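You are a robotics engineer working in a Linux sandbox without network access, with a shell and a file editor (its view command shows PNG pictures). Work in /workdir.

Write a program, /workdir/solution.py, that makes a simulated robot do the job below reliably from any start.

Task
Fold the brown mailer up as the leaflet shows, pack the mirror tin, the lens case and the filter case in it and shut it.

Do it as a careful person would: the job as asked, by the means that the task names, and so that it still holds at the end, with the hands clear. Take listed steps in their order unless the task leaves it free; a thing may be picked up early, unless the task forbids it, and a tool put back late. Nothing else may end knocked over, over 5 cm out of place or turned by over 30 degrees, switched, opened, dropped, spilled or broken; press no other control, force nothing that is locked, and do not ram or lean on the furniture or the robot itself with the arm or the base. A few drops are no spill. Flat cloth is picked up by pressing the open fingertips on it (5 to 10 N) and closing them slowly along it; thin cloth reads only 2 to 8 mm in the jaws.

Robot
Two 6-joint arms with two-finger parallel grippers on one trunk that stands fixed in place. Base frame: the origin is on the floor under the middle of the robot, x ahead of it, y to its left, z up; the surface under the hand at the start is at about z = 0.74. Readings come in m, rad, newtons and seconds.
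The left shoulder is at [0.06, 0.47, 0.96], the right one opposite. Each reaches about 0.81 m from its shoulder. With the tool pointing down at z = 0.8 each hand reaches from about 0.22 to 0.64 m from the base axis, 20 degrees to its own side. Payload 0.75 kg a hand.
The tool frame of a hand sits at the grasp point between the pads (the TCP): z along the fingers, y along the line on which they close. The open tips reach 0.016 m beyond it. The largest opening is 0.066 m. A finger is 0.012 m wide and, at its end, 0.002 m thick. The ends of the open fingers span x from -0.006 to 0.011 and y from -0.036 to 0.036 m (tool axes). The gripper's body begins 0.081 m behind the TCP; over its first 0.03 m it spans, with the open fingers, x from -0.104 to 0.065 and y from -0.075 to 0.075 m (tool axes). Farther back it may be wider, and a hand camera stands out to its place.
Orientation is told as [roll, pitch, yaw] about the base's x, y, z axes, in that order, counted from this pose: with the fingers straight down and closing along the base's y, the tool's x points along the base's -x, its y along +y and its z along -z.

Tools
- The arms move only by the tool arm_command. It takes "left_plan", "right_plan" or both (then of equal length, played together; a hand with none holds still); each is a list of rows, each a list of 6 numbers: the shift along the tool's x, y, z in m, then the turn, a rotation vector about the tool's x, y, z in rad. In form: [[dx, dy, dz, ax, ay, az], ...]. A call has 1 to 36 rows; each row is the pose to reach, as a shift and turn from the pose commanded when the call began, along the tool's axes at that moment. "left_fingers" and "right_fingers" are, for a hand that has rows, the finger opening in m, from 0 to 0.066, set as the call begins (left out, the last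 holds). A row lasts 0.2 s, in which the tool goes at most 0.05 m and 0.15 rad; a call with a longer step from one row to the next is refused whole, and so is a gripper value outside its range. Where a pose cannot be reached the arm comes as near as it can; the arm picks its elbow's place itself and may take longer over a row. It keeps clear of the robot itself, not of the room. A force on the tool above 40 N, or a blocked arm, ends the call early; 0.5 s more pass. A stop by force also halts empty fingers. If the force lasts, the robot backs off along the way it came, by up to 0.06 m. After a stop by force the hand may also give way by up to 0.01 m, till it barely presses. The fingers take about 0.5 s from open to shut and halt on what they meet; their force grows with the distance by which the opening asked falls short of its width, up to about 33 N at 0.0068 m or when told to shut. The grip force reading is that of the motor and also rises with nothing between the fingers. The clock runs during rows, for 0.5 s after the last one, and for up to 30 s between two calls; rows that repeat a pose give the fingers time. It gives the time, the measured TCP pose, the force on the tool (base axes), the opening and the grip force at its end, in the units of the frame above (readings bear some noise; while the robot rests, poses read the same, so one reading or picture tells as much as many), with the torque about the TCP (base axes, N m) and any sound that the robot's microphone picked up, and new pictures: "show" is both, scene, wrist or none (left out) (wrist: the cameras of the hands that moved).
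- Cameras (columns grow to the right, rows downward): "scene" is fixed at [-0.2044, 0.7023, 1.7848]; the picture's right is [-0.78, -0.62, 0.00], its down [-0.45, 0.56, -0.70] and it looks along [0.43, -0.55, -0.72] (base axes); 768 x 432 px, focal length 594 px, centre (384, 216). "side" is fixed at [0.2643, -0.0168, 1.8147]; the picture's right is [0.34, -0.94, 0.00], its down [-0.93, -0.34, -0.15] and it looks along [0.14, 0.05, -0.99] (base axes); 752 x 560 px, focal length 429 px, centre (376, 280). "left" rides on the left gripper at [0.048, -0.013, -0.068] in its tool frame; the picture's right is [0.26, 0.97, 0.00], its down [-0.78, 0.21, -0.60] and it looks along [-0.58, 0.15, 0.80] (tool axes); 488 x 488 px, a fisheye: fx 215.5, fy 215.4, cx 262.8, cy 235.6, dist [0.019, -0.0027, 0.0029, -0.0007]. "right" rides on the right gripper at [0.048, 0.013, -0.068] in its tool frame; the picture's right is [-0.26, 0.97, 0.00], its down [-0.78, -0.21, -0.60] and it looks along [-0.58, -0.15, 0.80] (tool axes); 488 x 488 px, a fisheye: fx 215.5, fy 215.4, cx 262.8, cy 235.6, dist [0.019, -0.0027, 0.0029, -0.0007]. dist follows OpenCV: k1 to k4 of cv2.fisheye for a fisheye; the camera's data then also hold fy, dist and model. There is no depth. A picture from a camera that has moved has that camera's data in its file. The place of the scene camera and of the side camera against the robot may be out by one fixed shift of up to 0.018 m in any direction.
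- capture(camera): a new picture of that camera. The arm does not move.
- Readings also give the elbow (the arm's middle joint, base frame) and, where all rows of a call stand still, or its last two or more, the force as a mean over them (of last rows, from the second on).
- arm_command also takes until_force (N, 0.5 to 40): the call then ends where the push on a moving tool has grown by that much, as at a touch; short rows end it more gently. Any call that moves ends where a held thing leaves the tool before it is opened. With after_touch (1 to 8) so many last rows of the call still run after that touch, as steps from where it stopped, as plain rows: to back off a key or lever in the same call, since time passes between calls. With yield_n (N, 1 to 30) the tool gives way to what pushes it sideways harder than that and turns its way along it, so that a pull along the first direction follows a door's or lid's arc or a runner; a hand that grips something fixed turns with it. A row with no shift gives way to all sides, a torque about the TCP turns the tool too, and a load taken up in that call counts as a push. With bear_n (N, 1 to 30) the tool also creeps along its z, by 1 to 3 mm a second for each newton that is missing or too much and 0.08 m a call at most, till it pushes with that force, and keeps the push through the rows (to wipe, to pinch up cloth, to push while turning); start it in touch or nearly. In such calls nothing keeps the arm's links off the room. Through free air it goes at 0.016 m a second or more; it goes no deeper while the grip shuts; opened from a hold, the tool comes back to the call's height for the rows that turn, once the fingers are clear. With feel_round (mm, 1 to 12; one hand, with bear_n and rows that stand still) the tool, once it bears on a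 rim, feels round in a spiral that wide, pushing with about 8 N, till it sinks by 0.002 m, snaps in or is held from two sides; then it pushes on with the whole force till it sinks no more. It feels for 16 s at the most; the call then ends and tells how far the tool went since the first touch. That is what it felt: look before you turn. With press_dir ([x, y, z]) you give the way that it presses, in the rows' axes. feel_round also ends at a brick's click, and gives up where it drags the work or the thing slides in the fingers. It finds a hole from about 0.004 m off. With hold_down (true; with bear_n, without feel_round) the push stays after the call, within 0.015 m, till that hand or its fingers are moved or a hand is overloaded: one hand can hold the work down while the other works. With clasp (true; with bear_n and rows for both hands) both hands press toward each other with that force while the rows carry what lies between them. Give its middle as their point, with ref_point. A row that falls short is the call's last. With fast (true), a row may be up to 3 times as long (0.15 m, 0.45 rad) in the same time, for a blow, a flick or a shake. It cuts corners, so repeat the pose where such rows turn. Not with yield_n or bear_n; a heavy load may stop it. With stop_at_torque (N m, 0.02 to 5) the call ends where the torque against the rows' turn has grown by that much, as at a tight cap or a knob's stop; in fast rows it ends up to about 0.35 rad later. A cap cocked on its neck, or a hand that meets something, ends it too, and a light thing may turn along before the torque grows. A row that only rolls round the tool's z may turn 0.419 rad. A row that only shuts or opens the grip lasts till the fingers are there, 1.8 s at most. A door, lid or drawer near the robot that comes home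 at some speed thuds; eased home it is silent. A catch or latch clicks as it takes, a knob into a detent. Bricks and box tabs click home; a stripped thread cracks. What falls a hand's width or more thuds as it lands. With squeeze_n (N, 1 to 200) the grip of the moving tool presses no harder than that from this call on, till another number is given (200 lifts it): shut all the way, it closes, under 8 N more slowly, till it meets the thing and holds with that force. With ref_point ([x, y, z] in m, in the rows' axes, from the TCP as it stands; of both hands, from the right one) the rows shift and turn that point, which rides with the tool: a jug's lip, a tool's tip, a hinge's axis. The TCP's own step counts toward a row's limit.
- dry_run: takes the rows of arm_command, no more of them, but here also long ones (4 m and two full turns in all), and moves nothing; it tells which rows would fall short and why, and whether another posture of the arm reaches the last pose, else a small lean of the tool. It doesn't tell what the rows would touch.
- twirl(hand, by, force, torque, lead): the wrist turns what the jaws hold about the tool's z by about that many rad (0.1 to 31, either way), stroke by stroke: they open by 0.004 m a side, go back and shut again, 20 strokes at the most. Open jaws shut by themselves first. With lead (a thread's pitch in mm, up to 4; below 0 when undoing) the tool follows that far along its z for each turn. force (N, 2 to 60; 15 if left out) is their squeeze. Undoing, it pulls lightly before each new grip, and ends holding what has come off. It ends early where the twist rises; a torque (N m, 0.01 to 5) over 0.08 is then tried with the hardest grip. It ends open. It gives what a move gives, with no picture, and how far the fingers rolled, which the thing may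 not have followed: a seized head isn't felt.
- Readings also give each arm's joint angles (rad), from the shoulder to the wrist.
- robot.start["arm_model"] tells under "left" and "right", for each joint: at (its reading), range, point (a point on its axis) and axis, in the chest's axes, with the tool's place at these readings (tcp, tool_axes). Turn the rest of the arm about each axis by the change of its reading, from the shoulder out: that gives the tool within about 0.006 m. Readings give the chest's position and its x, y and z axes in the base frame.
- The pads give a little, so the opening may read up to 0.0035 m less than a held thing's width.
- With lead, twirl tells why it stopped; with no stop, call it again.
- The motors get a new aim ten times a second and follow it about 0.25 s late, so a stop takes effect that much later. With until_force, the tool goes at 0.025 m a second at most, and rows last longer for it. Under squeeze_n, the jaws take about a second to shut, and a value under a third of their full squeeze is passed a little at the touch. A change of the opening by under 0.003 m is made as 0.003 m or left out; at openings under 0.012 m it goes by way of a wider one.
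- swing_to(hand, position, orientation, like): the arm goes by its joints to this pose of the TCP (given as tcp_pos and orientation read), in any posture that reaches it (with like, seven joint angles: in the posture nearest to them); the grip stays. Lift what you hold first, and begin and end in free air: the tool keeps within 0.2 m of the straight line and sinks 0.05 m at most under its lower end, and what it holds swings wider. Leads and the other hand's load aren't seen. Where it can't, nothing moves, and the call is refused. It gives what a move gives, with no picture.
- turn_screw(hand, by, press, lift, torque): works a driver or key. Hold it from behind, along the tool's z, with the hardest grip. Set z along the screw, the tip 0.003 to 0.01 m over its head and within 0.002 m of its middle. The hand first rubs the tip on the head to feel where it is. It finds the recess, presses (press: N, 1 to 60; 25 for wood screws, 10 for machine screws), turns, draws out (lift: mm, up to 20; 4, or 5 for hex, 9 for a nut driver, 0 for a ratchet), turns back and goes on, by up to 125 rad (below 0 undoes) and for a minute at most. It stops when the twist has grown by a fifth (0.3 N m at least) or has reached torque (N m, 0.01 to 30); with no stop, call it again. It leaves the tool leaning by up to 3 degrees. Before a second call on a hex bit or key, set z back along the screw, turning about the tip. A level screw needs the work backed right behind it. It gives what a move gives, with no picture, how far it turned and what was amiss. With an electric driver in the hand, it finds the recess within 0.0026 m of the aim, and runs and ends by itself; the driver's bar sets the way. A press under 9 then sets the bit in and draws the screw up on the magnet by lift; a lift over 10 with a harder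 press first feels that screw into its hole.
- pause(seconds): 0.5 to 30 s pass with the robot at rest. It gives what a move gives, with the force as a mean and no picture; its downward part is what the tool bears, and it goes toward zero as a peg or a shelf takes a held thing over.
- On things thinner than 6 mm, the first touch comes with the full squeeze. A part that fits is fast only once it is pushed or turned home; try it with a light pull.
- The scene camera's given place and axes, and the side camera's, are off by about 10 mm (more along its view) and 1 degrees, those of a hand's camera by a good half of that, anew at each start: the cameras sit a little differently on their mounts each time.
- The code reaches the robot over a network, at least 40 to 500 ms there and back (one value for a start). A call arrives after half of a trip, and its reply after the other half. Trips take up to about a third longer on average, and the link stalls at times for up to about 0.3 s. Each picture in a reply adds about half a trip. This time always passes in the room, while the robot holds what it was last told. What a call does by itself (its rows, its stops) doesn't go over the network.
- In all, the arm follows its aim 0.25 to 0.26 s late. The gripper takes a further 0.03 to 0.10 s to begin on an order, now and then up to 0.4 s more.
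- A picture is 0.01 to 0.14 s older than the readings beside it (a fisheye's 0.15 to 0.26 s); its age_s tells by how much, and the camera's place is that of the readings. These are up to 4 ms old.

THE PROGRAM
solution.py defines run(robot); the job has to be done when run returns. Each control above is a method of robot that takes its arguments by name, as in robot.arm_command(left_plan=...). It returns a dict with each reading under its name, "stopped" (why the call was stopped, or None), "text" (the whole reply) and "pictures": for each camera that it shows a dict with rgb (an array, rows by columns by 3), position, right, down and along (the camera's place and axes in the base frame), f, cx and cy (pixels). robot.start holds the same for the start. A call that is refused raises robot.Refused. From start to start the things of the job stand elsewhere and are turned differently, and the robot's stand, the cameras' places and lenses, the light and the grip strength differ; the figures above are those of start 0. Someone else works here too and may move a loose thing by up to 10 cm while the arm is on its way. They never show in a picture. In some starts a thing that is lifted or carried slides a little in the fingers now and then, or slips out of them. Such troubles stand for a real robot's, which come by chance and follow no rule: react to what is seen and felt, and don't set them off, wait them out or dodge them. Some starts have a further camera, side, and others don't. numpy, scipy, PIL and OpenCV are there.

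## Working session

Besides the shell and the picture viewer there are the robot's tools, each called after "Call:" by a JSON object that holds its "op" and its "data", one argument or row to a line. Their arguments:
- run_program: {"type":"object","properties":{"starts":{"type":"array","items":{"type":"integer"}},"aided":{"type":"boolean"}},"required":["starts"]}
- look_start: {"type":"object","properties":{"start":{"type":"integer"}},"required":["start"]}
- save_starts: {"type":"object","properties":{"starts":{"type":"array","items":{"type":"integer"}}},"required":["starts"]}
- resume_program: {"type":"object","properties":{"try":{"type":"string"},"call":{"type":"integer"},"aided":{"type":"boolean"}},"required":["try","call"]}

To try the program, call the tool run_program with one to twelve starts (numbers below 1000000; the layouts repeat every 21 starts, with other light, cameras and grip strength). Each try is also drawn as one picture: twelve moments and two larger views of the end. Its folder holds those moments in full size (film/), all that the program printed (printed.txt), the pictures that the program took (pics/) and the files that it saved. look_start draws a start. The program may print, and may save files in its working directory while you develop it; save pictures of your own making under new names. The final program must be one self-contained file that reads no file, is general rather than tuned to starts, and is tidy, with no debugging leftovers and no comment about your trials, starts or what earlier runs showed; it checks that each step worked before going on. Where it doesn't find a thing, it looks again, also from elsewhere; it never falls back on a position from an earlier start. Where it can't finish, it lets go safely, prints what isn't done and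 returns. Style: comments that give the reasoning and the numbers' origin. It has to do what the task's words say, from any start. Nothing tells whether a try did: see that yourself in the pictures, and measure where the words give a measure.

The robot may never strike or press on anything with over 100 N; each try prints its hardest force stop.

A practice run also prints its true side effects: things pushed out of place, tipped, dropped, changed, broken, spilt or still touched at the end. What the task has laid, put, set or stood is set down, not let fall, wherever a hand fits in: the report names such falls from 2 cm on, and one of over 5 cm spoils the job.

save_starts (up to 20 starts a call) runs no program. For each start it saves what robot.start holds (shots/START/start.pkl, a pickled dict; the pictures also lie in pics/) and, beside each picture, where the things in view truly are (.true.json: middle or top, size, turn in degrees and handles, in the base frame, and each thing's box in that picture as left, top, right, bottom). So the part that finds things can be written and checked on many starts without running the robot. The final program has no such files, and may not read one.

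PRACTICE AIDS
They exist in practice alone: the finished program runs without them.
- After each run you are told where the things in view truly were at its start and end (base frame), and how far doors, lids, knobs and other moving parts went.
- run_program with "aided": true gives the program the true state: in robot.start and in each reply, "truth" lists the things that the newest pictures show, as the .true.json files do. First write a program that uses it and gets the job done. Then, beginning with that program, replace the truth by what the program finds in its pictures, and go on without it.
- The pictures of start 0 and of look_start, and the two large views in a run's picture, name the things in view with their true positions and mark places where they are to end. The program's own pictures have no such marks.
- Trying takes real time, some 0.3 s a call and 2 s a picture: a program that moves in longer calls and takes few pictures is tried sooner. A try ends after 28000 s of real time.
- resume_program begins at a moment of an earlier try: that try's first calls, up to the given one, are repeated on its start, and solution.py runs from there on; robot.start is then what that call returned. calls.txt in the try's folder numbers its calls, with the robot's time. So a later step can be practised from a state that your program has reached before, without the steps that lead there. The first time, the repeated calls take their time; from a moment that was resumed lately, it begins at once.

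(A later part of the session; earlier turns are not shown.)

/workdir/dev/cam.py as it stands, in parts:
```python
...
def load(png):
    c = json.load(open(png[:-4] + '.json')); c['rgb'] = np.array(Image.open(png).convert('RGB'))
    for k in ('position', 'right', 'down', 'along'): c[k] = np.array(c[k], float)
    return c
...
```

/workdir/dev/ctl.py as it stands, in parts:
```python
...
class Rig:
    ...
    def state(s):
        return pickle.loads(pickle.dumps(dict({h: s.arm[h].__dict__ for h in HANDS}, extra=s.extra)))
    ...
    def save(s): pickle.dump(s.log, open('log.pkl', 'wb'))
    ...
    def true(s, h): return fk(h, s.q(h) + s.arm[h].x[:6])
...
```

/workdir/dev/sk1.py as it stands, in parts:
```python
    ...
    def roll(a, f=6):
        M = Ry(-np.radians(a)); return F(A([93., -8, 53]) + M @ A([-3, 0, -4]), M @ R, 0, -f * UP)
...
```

View /workdir/v/a.png

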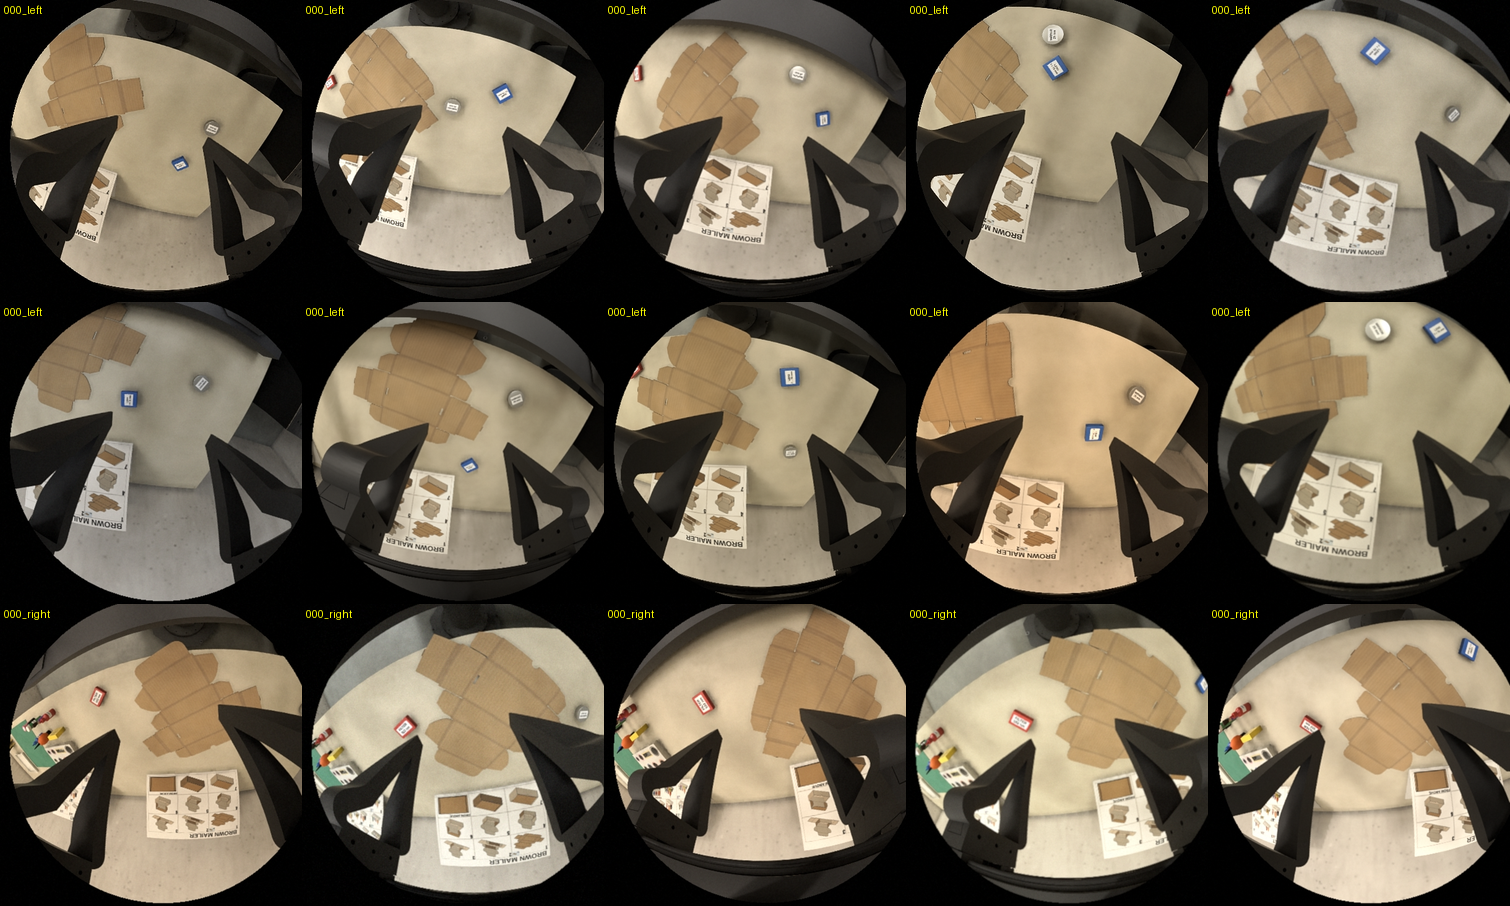

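```bash
cd /workdir; mkdir -p src; cat > src/a_head.py <<'E'
"""Folds a roll-end mailer from its flat blank, packs three things in it and shuts it.

The hands' cameras do all the seeing. The flat blank first serves as a calibration target for both arms; after that a
hinged model of the mailer is fitted to a pair of pictures before and after each step, which tells where the mailer is
and whether the step took. Lengths are in mm, forces in N and angles in degrees; only joint angles and rotation
vectors are in rad.
"""
import re

import cv2
import numpy as np
from scipy.optimize import least_squares, minimize
from scipy.spatial.transform import Rotation

A = np.array
HANDS = ('left', 'right')
OTHER = {'left': 'right', 'right': 'left'}
UP = A([0., 0., 1.])
TABLE = 740.        # height of the surface under the hands, from the robot's description


class Trouble(Exception):
    """A step cannot go on as planned."""


# ---------------------------------------------------------------------------------------------------------- geometry

def cs(angle):
    return np.cos(np.radians(angle)), np.sin(np.radians(angle))


def wrap(angle):
    return (angle + 180) % 360 - 180


def heading(v):
    return np.degrees(np.arctan2(v[1], v[0]))


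def rot_x(angle):
    c, s = cs(angle)
    return A([[1, 0, 0], [0, c, -s], [0, s, c]])


def rot_y(angle):
    c, s = cs(angle)
    return A([[c, 0, s], [0, 1, 0], [-s, 0, c]])


def rot_z(angle):
    c, s = cs(angle)
    return A([[c, -s, 0], [s, c, 0], [0, 0, 1]])


def rot(vector):
    return cv2.Rodrigues(A(vector, float))[0]


def rot_vector(R):
    return Rotation.from_matrix(R).as_rotvec()


def unit(v):
    return v / np.linalg.norm(v, axis=-1, keepdims=True)


E
cat > src/b_arm.py <<'E'
# -------------------------------------------------------------------------------------------------------------- arms

# Shoulders, links and joint ranges as the robot's arm model gives them. The two arms are mirror images.
SHOULDER = {'left': A([60., 470., 960.]), 'right': A([60., -470., 960.])}
MIRROR = {'left': -1., 'right': 1.}
UPPER_ARM, UPPER_ARM_BEND, FOREARM, WRIST_TO_TCP = 305.85, 11.218, 300., 200.
JOINT_LOW = A([-3.054, -1.815, .035, -3.054, -1.83, -3.054])
JOINT_HIGH = A([3.054, 1.2217, 3.1067, 3.054, 2.199, 3.054])
FLANGE = A([[0., 0, 1], [0, 1, 0], [-1, 0, 0]])
DOWN = np.diag([-1., 1., -1.])      # the tool's axes at roll = pitch = yaw = 0
OPEN = 66.
STIFFNESS = A([160., 250, 250, 100, 150, 100]) * 1000       # N mm of torque for each rad that a joint lags


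def chain(hand, q):
    """The TCP's place, the tool's axes, and a point on and the direction of each joint's axis."""
    m, d, shoulder = MIRROR[hand], np.degrees(q), SHOULDER[hand]
    waist = rot_z(m * d[0])
    elbow = shoulder + waist @ rot_y(d[1] + UPPER_ARM_BEND) @ [0, 0, UPPER_ARM]
    forearm = waist @ rot_y(d[1] + d[2] - 90)
    wrist = elbow + forearm[:, 0] * FOREARM
    rolled = forearm @ rot_x(m * d[3])
    flange = rolled @ rot_y(d[4]) @ rot_x(m * d[5])
    return (wrist + flange[:, 0] * WRIST_TO_TCP, flange @ FLANGE, A([shoulder, shoulder, elbow, wrist, wrist, wrist]),
            A([m * UP, waist[:, 1], waist[:, 1], m * forearm[:, 0], rolled[:, 1], m * flange[:, 0]]))


def forward(hand, q):
    return chain(hand, q)[:2]


def jacobian(hand, q, back=0.):
    """How each joint moves the point that lies so far behind the TCP."""
    p, R, points, axes = chain(hand, q)
    return np.cross(axes, p - back * R[:, 2] - points).T


def inverse(hand, p, R):
    """Joint angles with the elbow up and the wrist bent down, or None out of reach."""
    m, d = MIRROR[hand], p - R[:, 2] * WRIST_TO_TCP - SHOULDER[hand]
    span = np.linalg.norm(d)
    if span > UPPER_ARM + FOREARM:
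        return None
    rise = np.arctan2(d[2], np.hypot(d[0], d[1]))
    at_shoulder = np.arccos((UPPER_ARM ** 2 + span ** 2 - FOREARM ** 2) / (2 * UPPER_ARM * span))
    at_wrist = np.arccos((FOREARM ** 2 + span ** 2 - UPPER_ARM ** 2) / (2 * FOREARM * span))
    lean, pitch = np.pi / 2 - rise - at_shoulder - np.radians(UPPER_ARM_BEND), at_wrist - rise
    M = (rot_z(heading(d)) @ rot_y(np.degrees(pitch))).T @ R @ FLANGE.T
    return A([m * np.radians(heading(d)), lean, pitch - lean + np.pi / 2, m * np.arctan2(M[1, 0], -M[2, 0]),
              np.arccos(np.clip(M[0, 0], -1, 1)), m * np.arctan2(M[0, 1], M[0, 2])])


def feasible(hand, poses):
    """All within reach, with room to the joints' ends and away from the straight wrist and the straight elbow."""
    angles = [inverse(hand, *pose[:2]) for pose in poses]
    return all(q is not None and q[4] > .28 and q[2] > .35 and np.all((q > JOINT_LOW + .1) & (q < JOINT_HIGH - .1))
               for q in angles)


class Arm:
    """What is known about one arm."""

    def __init__(self, hand):
        self.hand = hand
        self.offsets = np.zeros(6)      # true joint angles less their readings
        self.mount = np.zeros(6)        # the camera's shift and turn from its told place on the hand
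        self.droop = np.zeros(6)        # the part of each joint's lag that is learnt in free air
        self.command = None             # the pose last commanded, from which the next rows count
        self.goal = None                # the true pose last aimed at
        self.push = np.zeros(3)         # the force last asked of the fingertips

    def slack(self, q):
        """Middle and half width of each joint's lag. Both grow with the joint's lever on the hand's weight."""
        lever = jacobian(self.hand, q, back=130)[2] / 1000
        middle = A([0, 0, .33, 0, 0, 0]) - A([0, 3., 0, 6.5, 5.3, 0]) * lever
        return self.droop + np.radians(middle), np.radians([.17, .3 + 1.8 * abs(lever[1]), .45, .25, .27, .25])


class Rig:
    """Moves the true fingertips along waypoints (place, axes[, push]).

    The joints are soft and have friction, so each commanded joint leads by its slack in the way that it is going,
    and by the give that makes the wanted push.
    """

    def __init__(self, robot):
        self.robot, self.last = robot, robot.start
        self.arms = {hand: Arm(hand) for hand in HANDS}
        self.clicks = 0

    def call(self, name, **arguments):
        try:
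            self.last = getattr(self.robot, name)(**arguments)
        except self.robot.Refused as refusal:
            raise Trouble(f'the robot refused a move ({refusal})')
        self.clicks += bool(re.search(r'heard:.*click', self.last['text']))
        return self.last

    def joints(self, hand):
        return np.delete(A(self.last[hand + '_joint angles']), 2)       # the third reading is no joint

    def pose(self, hand):
        return forward(hand, self.joints(hand) + self.arms[hand].offsets)

    def opening(self, hand):
        return self.last[hand + '_grip_width'] * 1000

    def take_over(self, hand):
        """After a call that ended early, the rows count from where the arm stands."""
        arm = self.arms[hand]
        arm.command, arm.goal, arm.push = forward(hand, self.joints(hand)), self.pose(hand), np.zeros(3)

    def swing(self, hand, pose):
        """Goes to a pose by the robot's own planner; from there on the commanded pose is known exactly."""
        arm = self.arms[hand]
        q = inverse(hand, *pose[:2]) - arm.offsets
        p, R = forward(hand, q)
        self.call('swing_to', hand=hand, position=(p / 1000).tolist(), like=np.insert(q, 2, 0).tolist(),
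                  orientation=Rotation.from_matrix(R @ DOWN).as_euler('xyz').tolist())
        arm.command, arm.goal, arm.push = (p, R), pose[:2], np.zeros(3)

    def legs(self, hand, waypoints, step, turn, by_joints):
        """For each waypoint, the true joint angles as a function of 0..1, and the number of rows that it needs."""
        def solve(p, R):
            q = inverse(hand, p, R)
            if q is None:
                raise Trouble(f'a pose is out of the {hand} reach')
            return q

        def leg(p0, R0, p1, R1):
            q0, q1, turning = solve(p0, R0), solve(p1, R1), rot_vector(R0.T @ R1)
            if by_joints:
                return lambda u: q0 + (q1 - q0) * u
            return lambda u: solve(p0 + (p1 - p0) * u, R0 @ rot(turning * u))

        poses = [self.arms[hand].goal] + [w[:2] for w in waypoints]
        out = []
        for a, b in zip(poses, poses[1:]):
            path = leg(*a, *b)
            shift, angle = np.sum(strides([forward(hand, path(u)) for u in np.linspace(0, 1, 5)]), 0)
            out.append((path, max(1, int(np.ceil(max(shift / step, np.degrees(angle) / turn) - 1e-6)))))
        return out

    def commands(self, hand, waypoints, legs, counts):
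        """The joint angles to command, row by row, beginning with the present command."""
        arm, q = self.arms[hand], self.joints(hand)
        rows = [inverse(hand, *arm.command)]
        middle, half = arm.slack(q)
        way = np.clip((rows[0] + middle - q) / half, -1, 1)
        for waypoint, (path, _), count in zip(waypoints, legs, counts):
            before, arm.push = arm.push, waypoint[2] if len(waypoint) > 2 else np.zeros(3)
            for u in np.arange(1, count + 1) / count:
                aim_q = path(u) - arm.offsets
                way = np.clip(way + (aim_q - q) / np.radians(.06), -1, 1)       # turns over within the readings' step
                q = aim_q
                middle, half = arm.slack(q)
                give = jacobian(hand, q).T @ (before + (arm.push - before) * u) / STIFFNESS
                rows.append(q - middle + half * way + give)
        arm.goal = waypoints[-1][:2]
        return rows, way

    def move(self, plans, fingers=None, step=20., turn=7., hold=0, travel=False, **options):
        """plans: a waypoint or a list of them for each hand. step and turn bound a row of 0.2 s; hold adds rows at rest.

        travel goes through free air, by the joints and at nearly the top speed.
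        """
        plans = {hand: plan if isinstance(plan, list) else [plan] for hand, plan in plans.items()}
        if travel:
            step, turn = 45., 8.
        legs = {hand: self.legs(hand, plan, step, turn, travel) for hand, plan in plans.items()}
        counts = np.max([[count for _, count in legs[hand]] for hand in plans], 0)
        angles, ways, rows = {}, {}, {hand: [] for hand in plans}
        for hand in plans:
            angles[hand], ways[hand] = self.commands(hand, plans[hand], legs[hand], counts)
        steps = np.max([strides([forward(hand, q) for q in angles[hand]]) for hand in plans], 0)
        for i, (shift, angle) in enumerate(steps):
            parts = max(1, int(np.ceil(max(shift / 47, angle / .142))))     # a row may have 50 mm and 0.15 rad
            for hand in plans:
                a, b = angles[hand][i:i + 2]
                rows[hand] += [forward(hand, a + (b - a) * (k + 1) / parts) for k in range(parts)]
        for hand, width in (fingers or {}).items():
            options[hand + '_fingers'] = float(width) / 1000
        self.play({hand: poses + poses[-1:] * hold for hand, poses in rows.items()}, options)
        if travel:
            for hand in plans:
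                arm = self.arms[hand]
                error = self.joints(hand) + arm.offsets - inverse(hand, *arm.goal)
                arm.droop += .35 * np.clip(error, -.01, .01) * (abs(ways[hand]) > .99)

    def play(self, rows, options):
        """Sends the poses in calls of 36 rows at most."""
        while any(rows.values()):
            total = len(next(iter(rows.values())))
            count = min(36, total)
            before = {hand: arm.command for hand, arm in self.arms.items()}
            arguments = {key: value for key, value in options.items() if key != 'show' or count == total}
            for hand, poses in rows.items():
                p0, R0 = before[hand]
                arguments[hand + '_plan'] = [np.r_[R0.T @ (p - p0) / 1000, rot_vector(R0.T @ R)].tolist()
                                             for p, R in poses[:count]]
                self.arms[hand].command = poses[count - 1]
            reply = self.call('arm_command', **arguments)
            stopped = reply['stopped']
            if stopped and 'held thing' in stopped:
                # Card that brushes past both pads counts as a lost load. Both hands then go on from where they are.
                row = re.search(r'row (\d+)', stopped)
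                done = min(int(row.group(1)) if row else count, count) - 1
                rows = {hand: rows[hand][done:] if hand in rows else [before[hand]] * (total - done) for hand in HANDS}
                for hand in HANDS:
                    p0, R0 = self.arms[hand].command = forward(hand, self.joints(hand))
                    p1, R1 = rows[hand][0]
                    rows[hand] = [(p0 + (p1 - p0) * u, R0 @ rot(rot_vector(R0.T @ R1) * u))
                                  for u in (1 / 3, 2 / 3)] + rows[hand]
            elif stopped or 'short' in reply['text']:
                raise Trouble(f'a move ended early ({stopped or "a row fell short"})')
            else:
                rows = {hand: poses[count:] for hand, poses in rows.items()}


def strides(poses):
    """Shift and turn from each pose to the next."""
    return A([(np.linalg.norm(b[0] - a[0]), np.linalg.norm(rot_vector(a[1].T @ b[1])))
              for a, b in zip(poses, poses[1:])])


def aim(azimuth, elevation, roll=0.):
    """Tool axes with the wrist toward that azimuth and so high over the table. At roll 0 the fisheye is beneath."""
    (ca, sa), (ce, se) = cs(azimuth), cs(elevation)
    x, z = A([se * ca, se * sa, -ce]), -A([ce * ca, ce * sa, se])
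    return np.column_stack([x, np.cross(z, x), z]) @ rot_z(roll)


class Side:
    """One hand in a frame on the table: x toward that hand's own side, y toward the lid, z up from the table.

    The mailer is symmetric, so one set of waypoints serves both hands.
    """

    def __init__(self, rig, hand, place):
        self.rig, self.hand = rig, hand
        self.origin = A([place['x'], place['y'], TABLE])
        self.axes = rot_z(place['yaw']) @ np.diag([MIRROR[hand], 1, 1])

    def tip(self, p, R, off=0., push=(0., 0., 0.)):
        """The waypoint that puts a fingertip's middle at p; off is how far that tip lies along the tool's y."""
        tcp = A(p, float) - R @ [3.6, off, 16]
        return self.origin + self.axes @ tcp, self.axes @ R @ np.diag([1, MIRROR[self.hand], 1]), self.axes @ push

    def where(self, off=0.):
        p, R = self.rig.pose(self.hand)
        return self.axes.T @ (p + R @ [3.6, off * MIRROR[self.hand], 16] - self.origin)

    def go(self, plan, fingers=None, **options):
        self.rig.move({self.hand: plan}, None if fingers is None else {self.hand: fingers}, **options)


def backed(waypoint, back, up=0.):
    """The same pose drawn back along the fingers, and lifted."""
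    return waypoint[0] - waypoint[1][:, 2] * back + UP * up, waypoint[1]


E
cat > src/c_model.py <<'E'
# -------------------------------------------------------------------------------------------------------- the mailer

# Sizes measured on pictures of the flat blank. Its frame: the middle of the base, x to the right, y toward the lid.
CARD = 3.
HALF_LENGTH, HALF_WIDTH = 93.4, 51.5        # of the base, to its creases
WALL, OUTER, TOP, INNER = 57.7, 57.9, 7.1, 54.6     # front and back wall; the three strips of a rolled side wall
LID, TUCK, WING = 99.9, 50.6, 48.4
EAR_CREASE, WING_CREASE = 90., 82.2


def both_halves(half):
    return half + [(-x, y) for x, y in reversed(half)]


def make_panels():
    """name: (parent, a point on its crease, the way across that crease, outline), parents first."""
    ear = [(90, 54.5), (135, 54.5), (136.8, 57), (136.8, 91.3), (111, 104.5), (90, 109.2)]
    panels = {
        'base': (None, (0, 0), (0, 0), both_halves([(93.4, -51.5), (93.4, 51.5)])),
        'front': ('base', (0, -51.5), (0, -1), both_halves([(90, -109.2), (90, -51.5)])),
        'back': ('base', (0, 51.5), (0, 1), both_halves([(90, 51.5), (90, 109.2)])),
        'lid': ('back', (0, 109.2), (0, 1), both_halves([(82.2, 109.2), (82.2, 209.1)])),
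        'tuck': ('lid', (0, 209.1), (0, 1),
                 both_halves([(77, 209.1), (77, 240), (74.4, 249.7), (67.5, 256.6), (58, 259.7)]))}
    for hand in HANDS:
        m = MIRROR[hand]
        for name, parent, crease, outline in (
                ('front ear', 'front', 90, [(x, -y) for x, y in reversed(ear)]),
                ('back ear', 'back', 90, ear),
                ('wing', 'lid', 82.2, [(82.2, 110.5), (95, 114), (110, 126), (123.3, 142.5), (130.2, 160),
                                       (130.6, 170), (130, 184.3), (82.2, 201.8)]),
                ('outer', 'base', 93.4, [(93.4, -52.4), (151.3, -52.4), (151.3, 52.4), (93.4, 52.4)]),
                ('top', hand + ' outer', 151.3, [(151.3, -48.4), (158.4, -48.4), (158.4, 48.4), (151.3, 48.4)]),
                ('inner', hand + ' top', 158.4, [(158.4, -48.4), (213, -45.2), (213, 45.2), (158.4, 48.4)])):
            panels[f'{hand} {name}'] = parent, (m * crease, 0), (m, 0), [(m * x, y) for x, y in outline][::int(m)]
    return panels


PANELS = make_panels()
HINGES = list(PANELS)[1:]


def flat_mailer(x, y, yaw):
    """A mailer's state: its place on the table and the angle of each crease."""
    return dict({name: 0. for name in HINGES}, x=x, y=y, yaw=yaw)


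def placed(state):
    """For each panel the turn and the shift that take its points (z = 0 in mid card) to the base frame."""
    frames = {'base': (rot_z(state['yaw']), A([state['x'], state['y'], TABLE + CARD / 2]))}
    for name in HINGES:
        parent, crease, across, _ = PANELS[name]
        R, point = rot(A([across[1], -across[0], 0]) * np.radians(state[name])), A([*crease, 0.])
        R0, t0 = frames[parent]
        frames[name] = R0 @ R, R0 @ (point - R @ point) + t0
    return A([R for R, _ in frames.values()]), A([t for _, t in frames.values()])


def make_slabs(step=4.):
    """Each panel as the half spaces that bound it, and points along the rims of both its faces."""
    planes, rims = [], []
    for index, (_, _, _, outline) in enumerate(PANELS.values()):
        corners = A(outline, float)
        bounds = [(0, 0, 1, CARD / 2), (0, 0, -1, CARD / 2)]
        for a, b in zip(corners, np.roll(corners, -1, 0)):
            length, along = np.linalg.norm(b - a), unit(b - a)
            out = A([along[1], -along[0]])
            bounds.append((*out, 0, out @ a))
            count = max(1, int((length - 3) / step))
            for x, y in a + np.outer(1.5 + (np.arange(count) + .5) / count * (length - 3), along):
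                if (abs(x) < 12 and y < -100) or (abs(x) > 210 and abs(y) < 11):
                    continue        # the thumb notch and the locking tabs are left out
                rims += [(index, x, y, z, *along, 0, *out, 0) for z in (CARD / 2, -CARD / 2)]
        planes.append(bounds + bounds[:1] * (12 - len(bounds)))
    rims = A(rims)
    return A(planes), rims[:, 0].astype(int), rims[:, 1:4], rims[:, 4:7], rims[:, 7:10]


PLANES, RIM_PANEL, RIM_POINT, RIM_ALONG, RIM_OUT = make_slabs()


def cast(frames, eye, rays):
    """How far along each ray it first meets the card; infinite if it does not."""
    normals = np.einsum('pij,pkj->pki', frames[0], PLANES[..., :3])
    room = PLANES[..., 3] - np.einsum('pki,pi->pk', normals, eye - frames[1])
    rate = normals @ rays.T + 1e-12
    reach = room[..., None] / rate
    enter, leave = np.where(rate < 0, reach, 0).max(1), np.where(rate > 0, reach, np.inf).min(1)
    return np.where(enter < leave, enter, np.inf).min(0)


def footprint(state, to_pixel, shape):
    """The mailer's panels filled in a picture, by a mapping that keeps their edges straight."""
    mask = np.zeros(shape, np.uint8)
    for R, t, (_, _, _, outline) in zip(*placed(state), PANELS.values()):
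        corners = A([(x, y, z) for x, y in outline for z in (CARD / 2, -CARD / 2)]) @ R.T + t
        cv2.fillConvexPoly(mask, cv2.convexHull(np.round(to_pixel(corners) * 16).astype(np.int32)), 1, shift=4)
    return mask


E
grep -h -i "short\|reach" runs/*/printed.txt | cut -c1-220 | sort | uniq -c | sort -rn | head; python3 - <<'E'
import pickle
L=pickle.load(open('/workdir/runs/050_start9/log.pkl','rb'))
print(L[0][2]['text']); print(list(L[0][2]))
import json
print(json.load(open('/workdir/runs/008_start9/pics/003_right.json')))
print(json.load(open('/workdir/shots/9/pics/000_side.true.json'))[:3] if isinstance(json.load(open('/workdir/shots/9/pics/000_side.true.json')),list) else str(json.load(open('/workdir/shots/9/pics/000_side.true.json')))[:1500])
E
```

```text
      1 {'stopped': None, 'text': 'right hand would fall short: row 1 (row 1: joint 2 at its end (1 is at the shoulder); short by 0.173 m and 0.0 rad; no clear posture reaches the last pose from here)', 'right hand would fall sh
      1 RuntimeError: 55 ["left hand out of reach, approached as far as the arm can: row 7 (row 7: the arm would meet the robot's body; short by 0.014 m and 0.035 rad)"] None
      1 RuntimeError: 20 ['right hand out of reach, approached as far as the arm can: row 1 (row 1: joint 6 at its end (1 is at the shoulder); short by 0.004 m and 0.052 rad)'] None
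time_s: 575.8
left_tcp_pos: [0.358, -0.0082, 0.8376]
left_orientation: [0.349, -0.441, -1.658]
left_wrist_force: [2.1, -0.1, 0.5]
left_mean force: [2.11, 0.66, -0.82]
left_torque: [-0.05, -0.11, 0.01]
left_grip_width: 0.0612
left_finger_force: 1.4
left_joint angles: [1.028, 0.574, 0.0, 1.607, -0.099, 0.408, -0.471]
left_elbow: [0.1699, 0.2882, 1.1799]
right_tcp_pos: [0.3844, -0.0763, 0.814]
right_orientation: [0.031, -0.818, 1.621]
right_wrist_force: [-1.1, 0.3, 19.9]
right_mean force: [-0.65, 0.51, 19.74]
right_torque: [0.17, 0.06, 0.0]
right_grip_width: 0.0
right_finger_force: 22.3
right_joint angles: [0.634, 0.602, 0.0, 1.806, 1.292, 0.71, -2.033]
right_elbow: [0.2361, -0.34, 1.174]
left joints allow a turn about the tool's z of: [2.618, -3.491]
chest position: [-0.0002, 0.0001, 0.96]
chest axes: [[1.0, 0.0, 0.0002], [0.0, 1.0, -0.0001], [-0.0002, 0.0001, 1.0]]
['stopped', 'text', 'time_s', 'left_tcp_pos', 'left_orientation', 'left_wrist_force', 'left_mean force', 'left_torque', 'left_grip_width', 'left_finger_force', 'left_joint angles', 'left_elbow', 'right_tcp_pos', 'right_orientation', 'right_wrist_force', 'right_mean force', 'right_torque', 'right_grip_width', 'right_finger_force', 'right_joint angles', 'right_elbow', "left joints allow a turn about the tool's z of", 'chest position', 'chest axes', 'truth']
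{'position': [0.3033, -0.0449, 0.9253], 'right': [0.4343, 0.8832, 0.177], 'down': [0.6625, -0.4464, 0.6016], 'along': [0.6103, -0.144, -0.7789], 'f': 215.5, 'cx': 262.8, 'cy': 235.6, 'fy': 215.4, 'dist': [0.019, -0.0027, 0.0029, -0.0007], 'model': 'fisheye', 'age_s': 0.199}
{'time_s': 0.0, 'things': [{'name': 'brown mailer', 'centre': [0.367, 0.065, 0.741], 'size': [0.186, 0.103, 0.003], 'yaw': -97.0, 'tilt': 0, 'foot_top_z': [0.74, 0.743], 'box': [364, 226, 466, 332]}, {'name': 'mirror tin', 'centre': [0.365, 0.356, 0.748], 'size': [0.05, 0.05, 0.016], 'yaw': 42.0, 'tilt': 0, 'foot_top_z': [0.74, 0.756], 'box': [299, 163, 325, 188]}, {'name': 'brown mailer inside', 'top': [0.371, 0.064, 0.743], 'size': [0.142, 0.076], 'yaw': -97.0}, {'name': 'lens case', 'centre': [0.554, 0.258, 0.748], 'size': [0.046, 0.046, 0.016], 'yaw': -77.0, 'tilt': 0, 'foot_top_z': [0.74, 0.756], 'box': [399, 134, 430, 165]}, {'name': 'filter case', 'centre': [0.257, -0.204, 0.748], 'size': [0.058, 0.04, 0.016], 'yaw': 59.0, 'tilt': 0, 'foot_top_z': [0.74, 0.756], 'box': [460, 403, 490, 440]}, {'name': 'brown mailer right wall top', 'centre': [0.349, -0.089, 0.741], 'moves': 'turns', 'axis': [-0.99, 0.12, 0.0], 'pivot': [0.349, -0.085, 0.741], 'now': -0.0, 'shut_open': [90.0, 0.0], 'box': [443, 329, 479, 359]}, {'name': 'brown mailer right outer wall', 'centre': [0.352, -0.057, 0.741], 'moves': 'turns', 'axis': [-0.99, 0.12, 0.0], 'pivot': [0.356, -0.028, 0.741], 'now': -0.0, 'shut_open': [90.0, 0.0], 'box': [423, 301, 479, 358]}, {'name': 'brown mailer right inner wall', 'centre': [0.345, -0.12, 0.741], 'handles': [[0.342, -0.141, 0.741]], 'moves': 'turns', 'axis': [-0.99, 0.12, 0.0], 'pivot': [0.348, -0.092, 0.741], 'now': -0.0, 'shut_open': [90.0, 0.0], 'box': [446, 3
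```

```bash
cd /workdir; sed -i "s/elif stopped or 'short' in reply\['text'\]:/elif stopped or 'out of reach' in reply['text']:/" src/b_arm.py
cat > src/d_view.py <<'E'
# ------------------------------------------------------------------------------------------------------------ seeing

class View:
    """A picture of a hand's camera, with its colours counted from the table's so that the light's cast drops out.

    warm is log(red / blue), rosy is log(red / green), light is the log of the brightness.
    """

    def __init__(self, arm, reply):
        self.arm, self.lens = arm, reply['pictures'][arm.hand]
        self.q = np.delete(A(reply[arm.hand + '_joint angles']), 2)
        self.opening = reply[arm.hand + '_grip_width'] * 1000
        p, R = forward(arm.hand, self.q)
        u, _, v = np.linalg.svd(np.column_stack([self.lens[key] for key in ('right', 'down', 'along')]))
        self.told_mount = R.T @ (A(self.lens['position']) * 1000 - p), R.T @ u @ v
        self.locate()
        self.rgb = cv2.GaussianBlur(self.lens['rgb'].astype(np.float32), (0, 0), .7)
        log = np.log(self.rgb + 8)
        maps = np.dstack([log[..., 0] - log[..., 2], log[..., 0] - log[..., 1], log.mean(2)])
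        spots = sample(maps, self.project(grid((280, 560), (-450, 450), 10, TABLE))).reshape(-1, 3)
        spots = spots[spots[:, 2] > np.percentile(spots[:, 2], 95) - .7]
        bare = spots[abs(spots[:, 0] - np.percentile(spots[:, 0], 25)) < .1]     # card is warmer, and the lesser part
        self.maps = maps - np.median(bare, 0).astype(np.float32)

    def mount(self, change):
        return self.told_mount[0] + change[:3], rot(change[3:]) @ self.told_mount[1]

    def seat(self, offsets, change):
        (p, R), (t, M) = forward(self.arm.hand, self.q + offsets), self.mount(change)
        return p + R @ t, R @ M

    def locate(self):
        self.pose = self.seat(self.arm.offsets, self.arm.mount)

    def bend(self, angle):
        """The fisheye's radius, in focal lengths, for an angle off its axis."""
        return angle * np.polyval([*self.lens['dist'][::-1], 1], angle ** 2)

    def project(self, points, pose=None):
        p, R = pose or self.pose
        local = (points - p) @ R
        radius = np.hypot(local[..., 0], local[..., 1]) + 1e-9
        scale = self.bend(np.arctan2(radius, local[..., 2])) / radius
        return local[..., :2] * scale[..., None] * [self.lens['f'], self.lens['fy']] + [self.lens['cx'], self.lens['cy']]


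def grid(x_range, y_range, step, z):
    x, y = np.meshgrid(np.arange(*x_range, step), np.arange(*y_range, step), indexing='ij')
    return np.dstack([x, y, np.full(x.shape, z)]).astype(float)


def sample(image, pixels):
    """The image at these pixels; outside it, a value that reads as black."""
    pixels = np.clip(pixels, -9, 9999).astype(np.float32)
    return cv2.remap(image, pixels[..., 0], pixels[..., 1], cv2.INTER_LINEAR, borderValue=(0, 0, -9))


E
cat > lib.py <<'E'
import sys,os,pickle,json,glob,time
for _f in sorted(glob.glob('/workdir/src/[a-y]_*.py')): exec(open(_f).read())
from PIL import Image
np.set_printoptions(precision=2, suppress=True, linewidth=200)
def start_views(s):
    d=pickle.load(open(f'shots/{s}/start.pkl','rb')); return [View(Arm(h),d) for h in HANDS]
def start_truth(s):
    T={}
    for f in glob.glob(f'shots/{s}/pics/*.true.json'):
        for t in json.load(open(f))['things']: T[t['name']]=t
    return T
def tile(ims,cols,name,sc=1):
    ims=[np.dstack([i]*3) if i.ndim==2 else i for i in ims]; ims=[cv2.resize(np.clip(i,0,255).astype(np.uint8),None,fx=sc,fy=sc,interpolation=cv2.INTER_AREA if sc<1 else cv2.INTER_CUBIC) for i in ims]
    h=max(i.shape[0] for i in ims);w=max(i.shape[1] for i in ims); W=np.zeros((h*((len(ims)+cols-1)//cols),w*cols,3),np.uint8)
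    for k,i in enumerate(ims): W[k//cols*h:k//cols*h+i.shape[0],k%cols*w:k%cols*w+i.shape[1]]=i
    Image.fromarray(W).save(f'v/{name}.png')
E
cat > u1.py <<'E'
exec(open('lib.py').read())
ims=[]
for s in (0,5,11,13,18,19):
    G=grid((100,820),(-700,800),3,743)
    for v in start_views(s)[::-1]:
        m=sample(v.maps,v.project(G)); im=np.dstack([128+m[...,0]*250,128+m[...,1]*400,128+m[...,2]*150]); ims.append(im[::-1,::-1])
tile(ims,3,'a')
E
python3 u1.py
```

```text
(no output)
```

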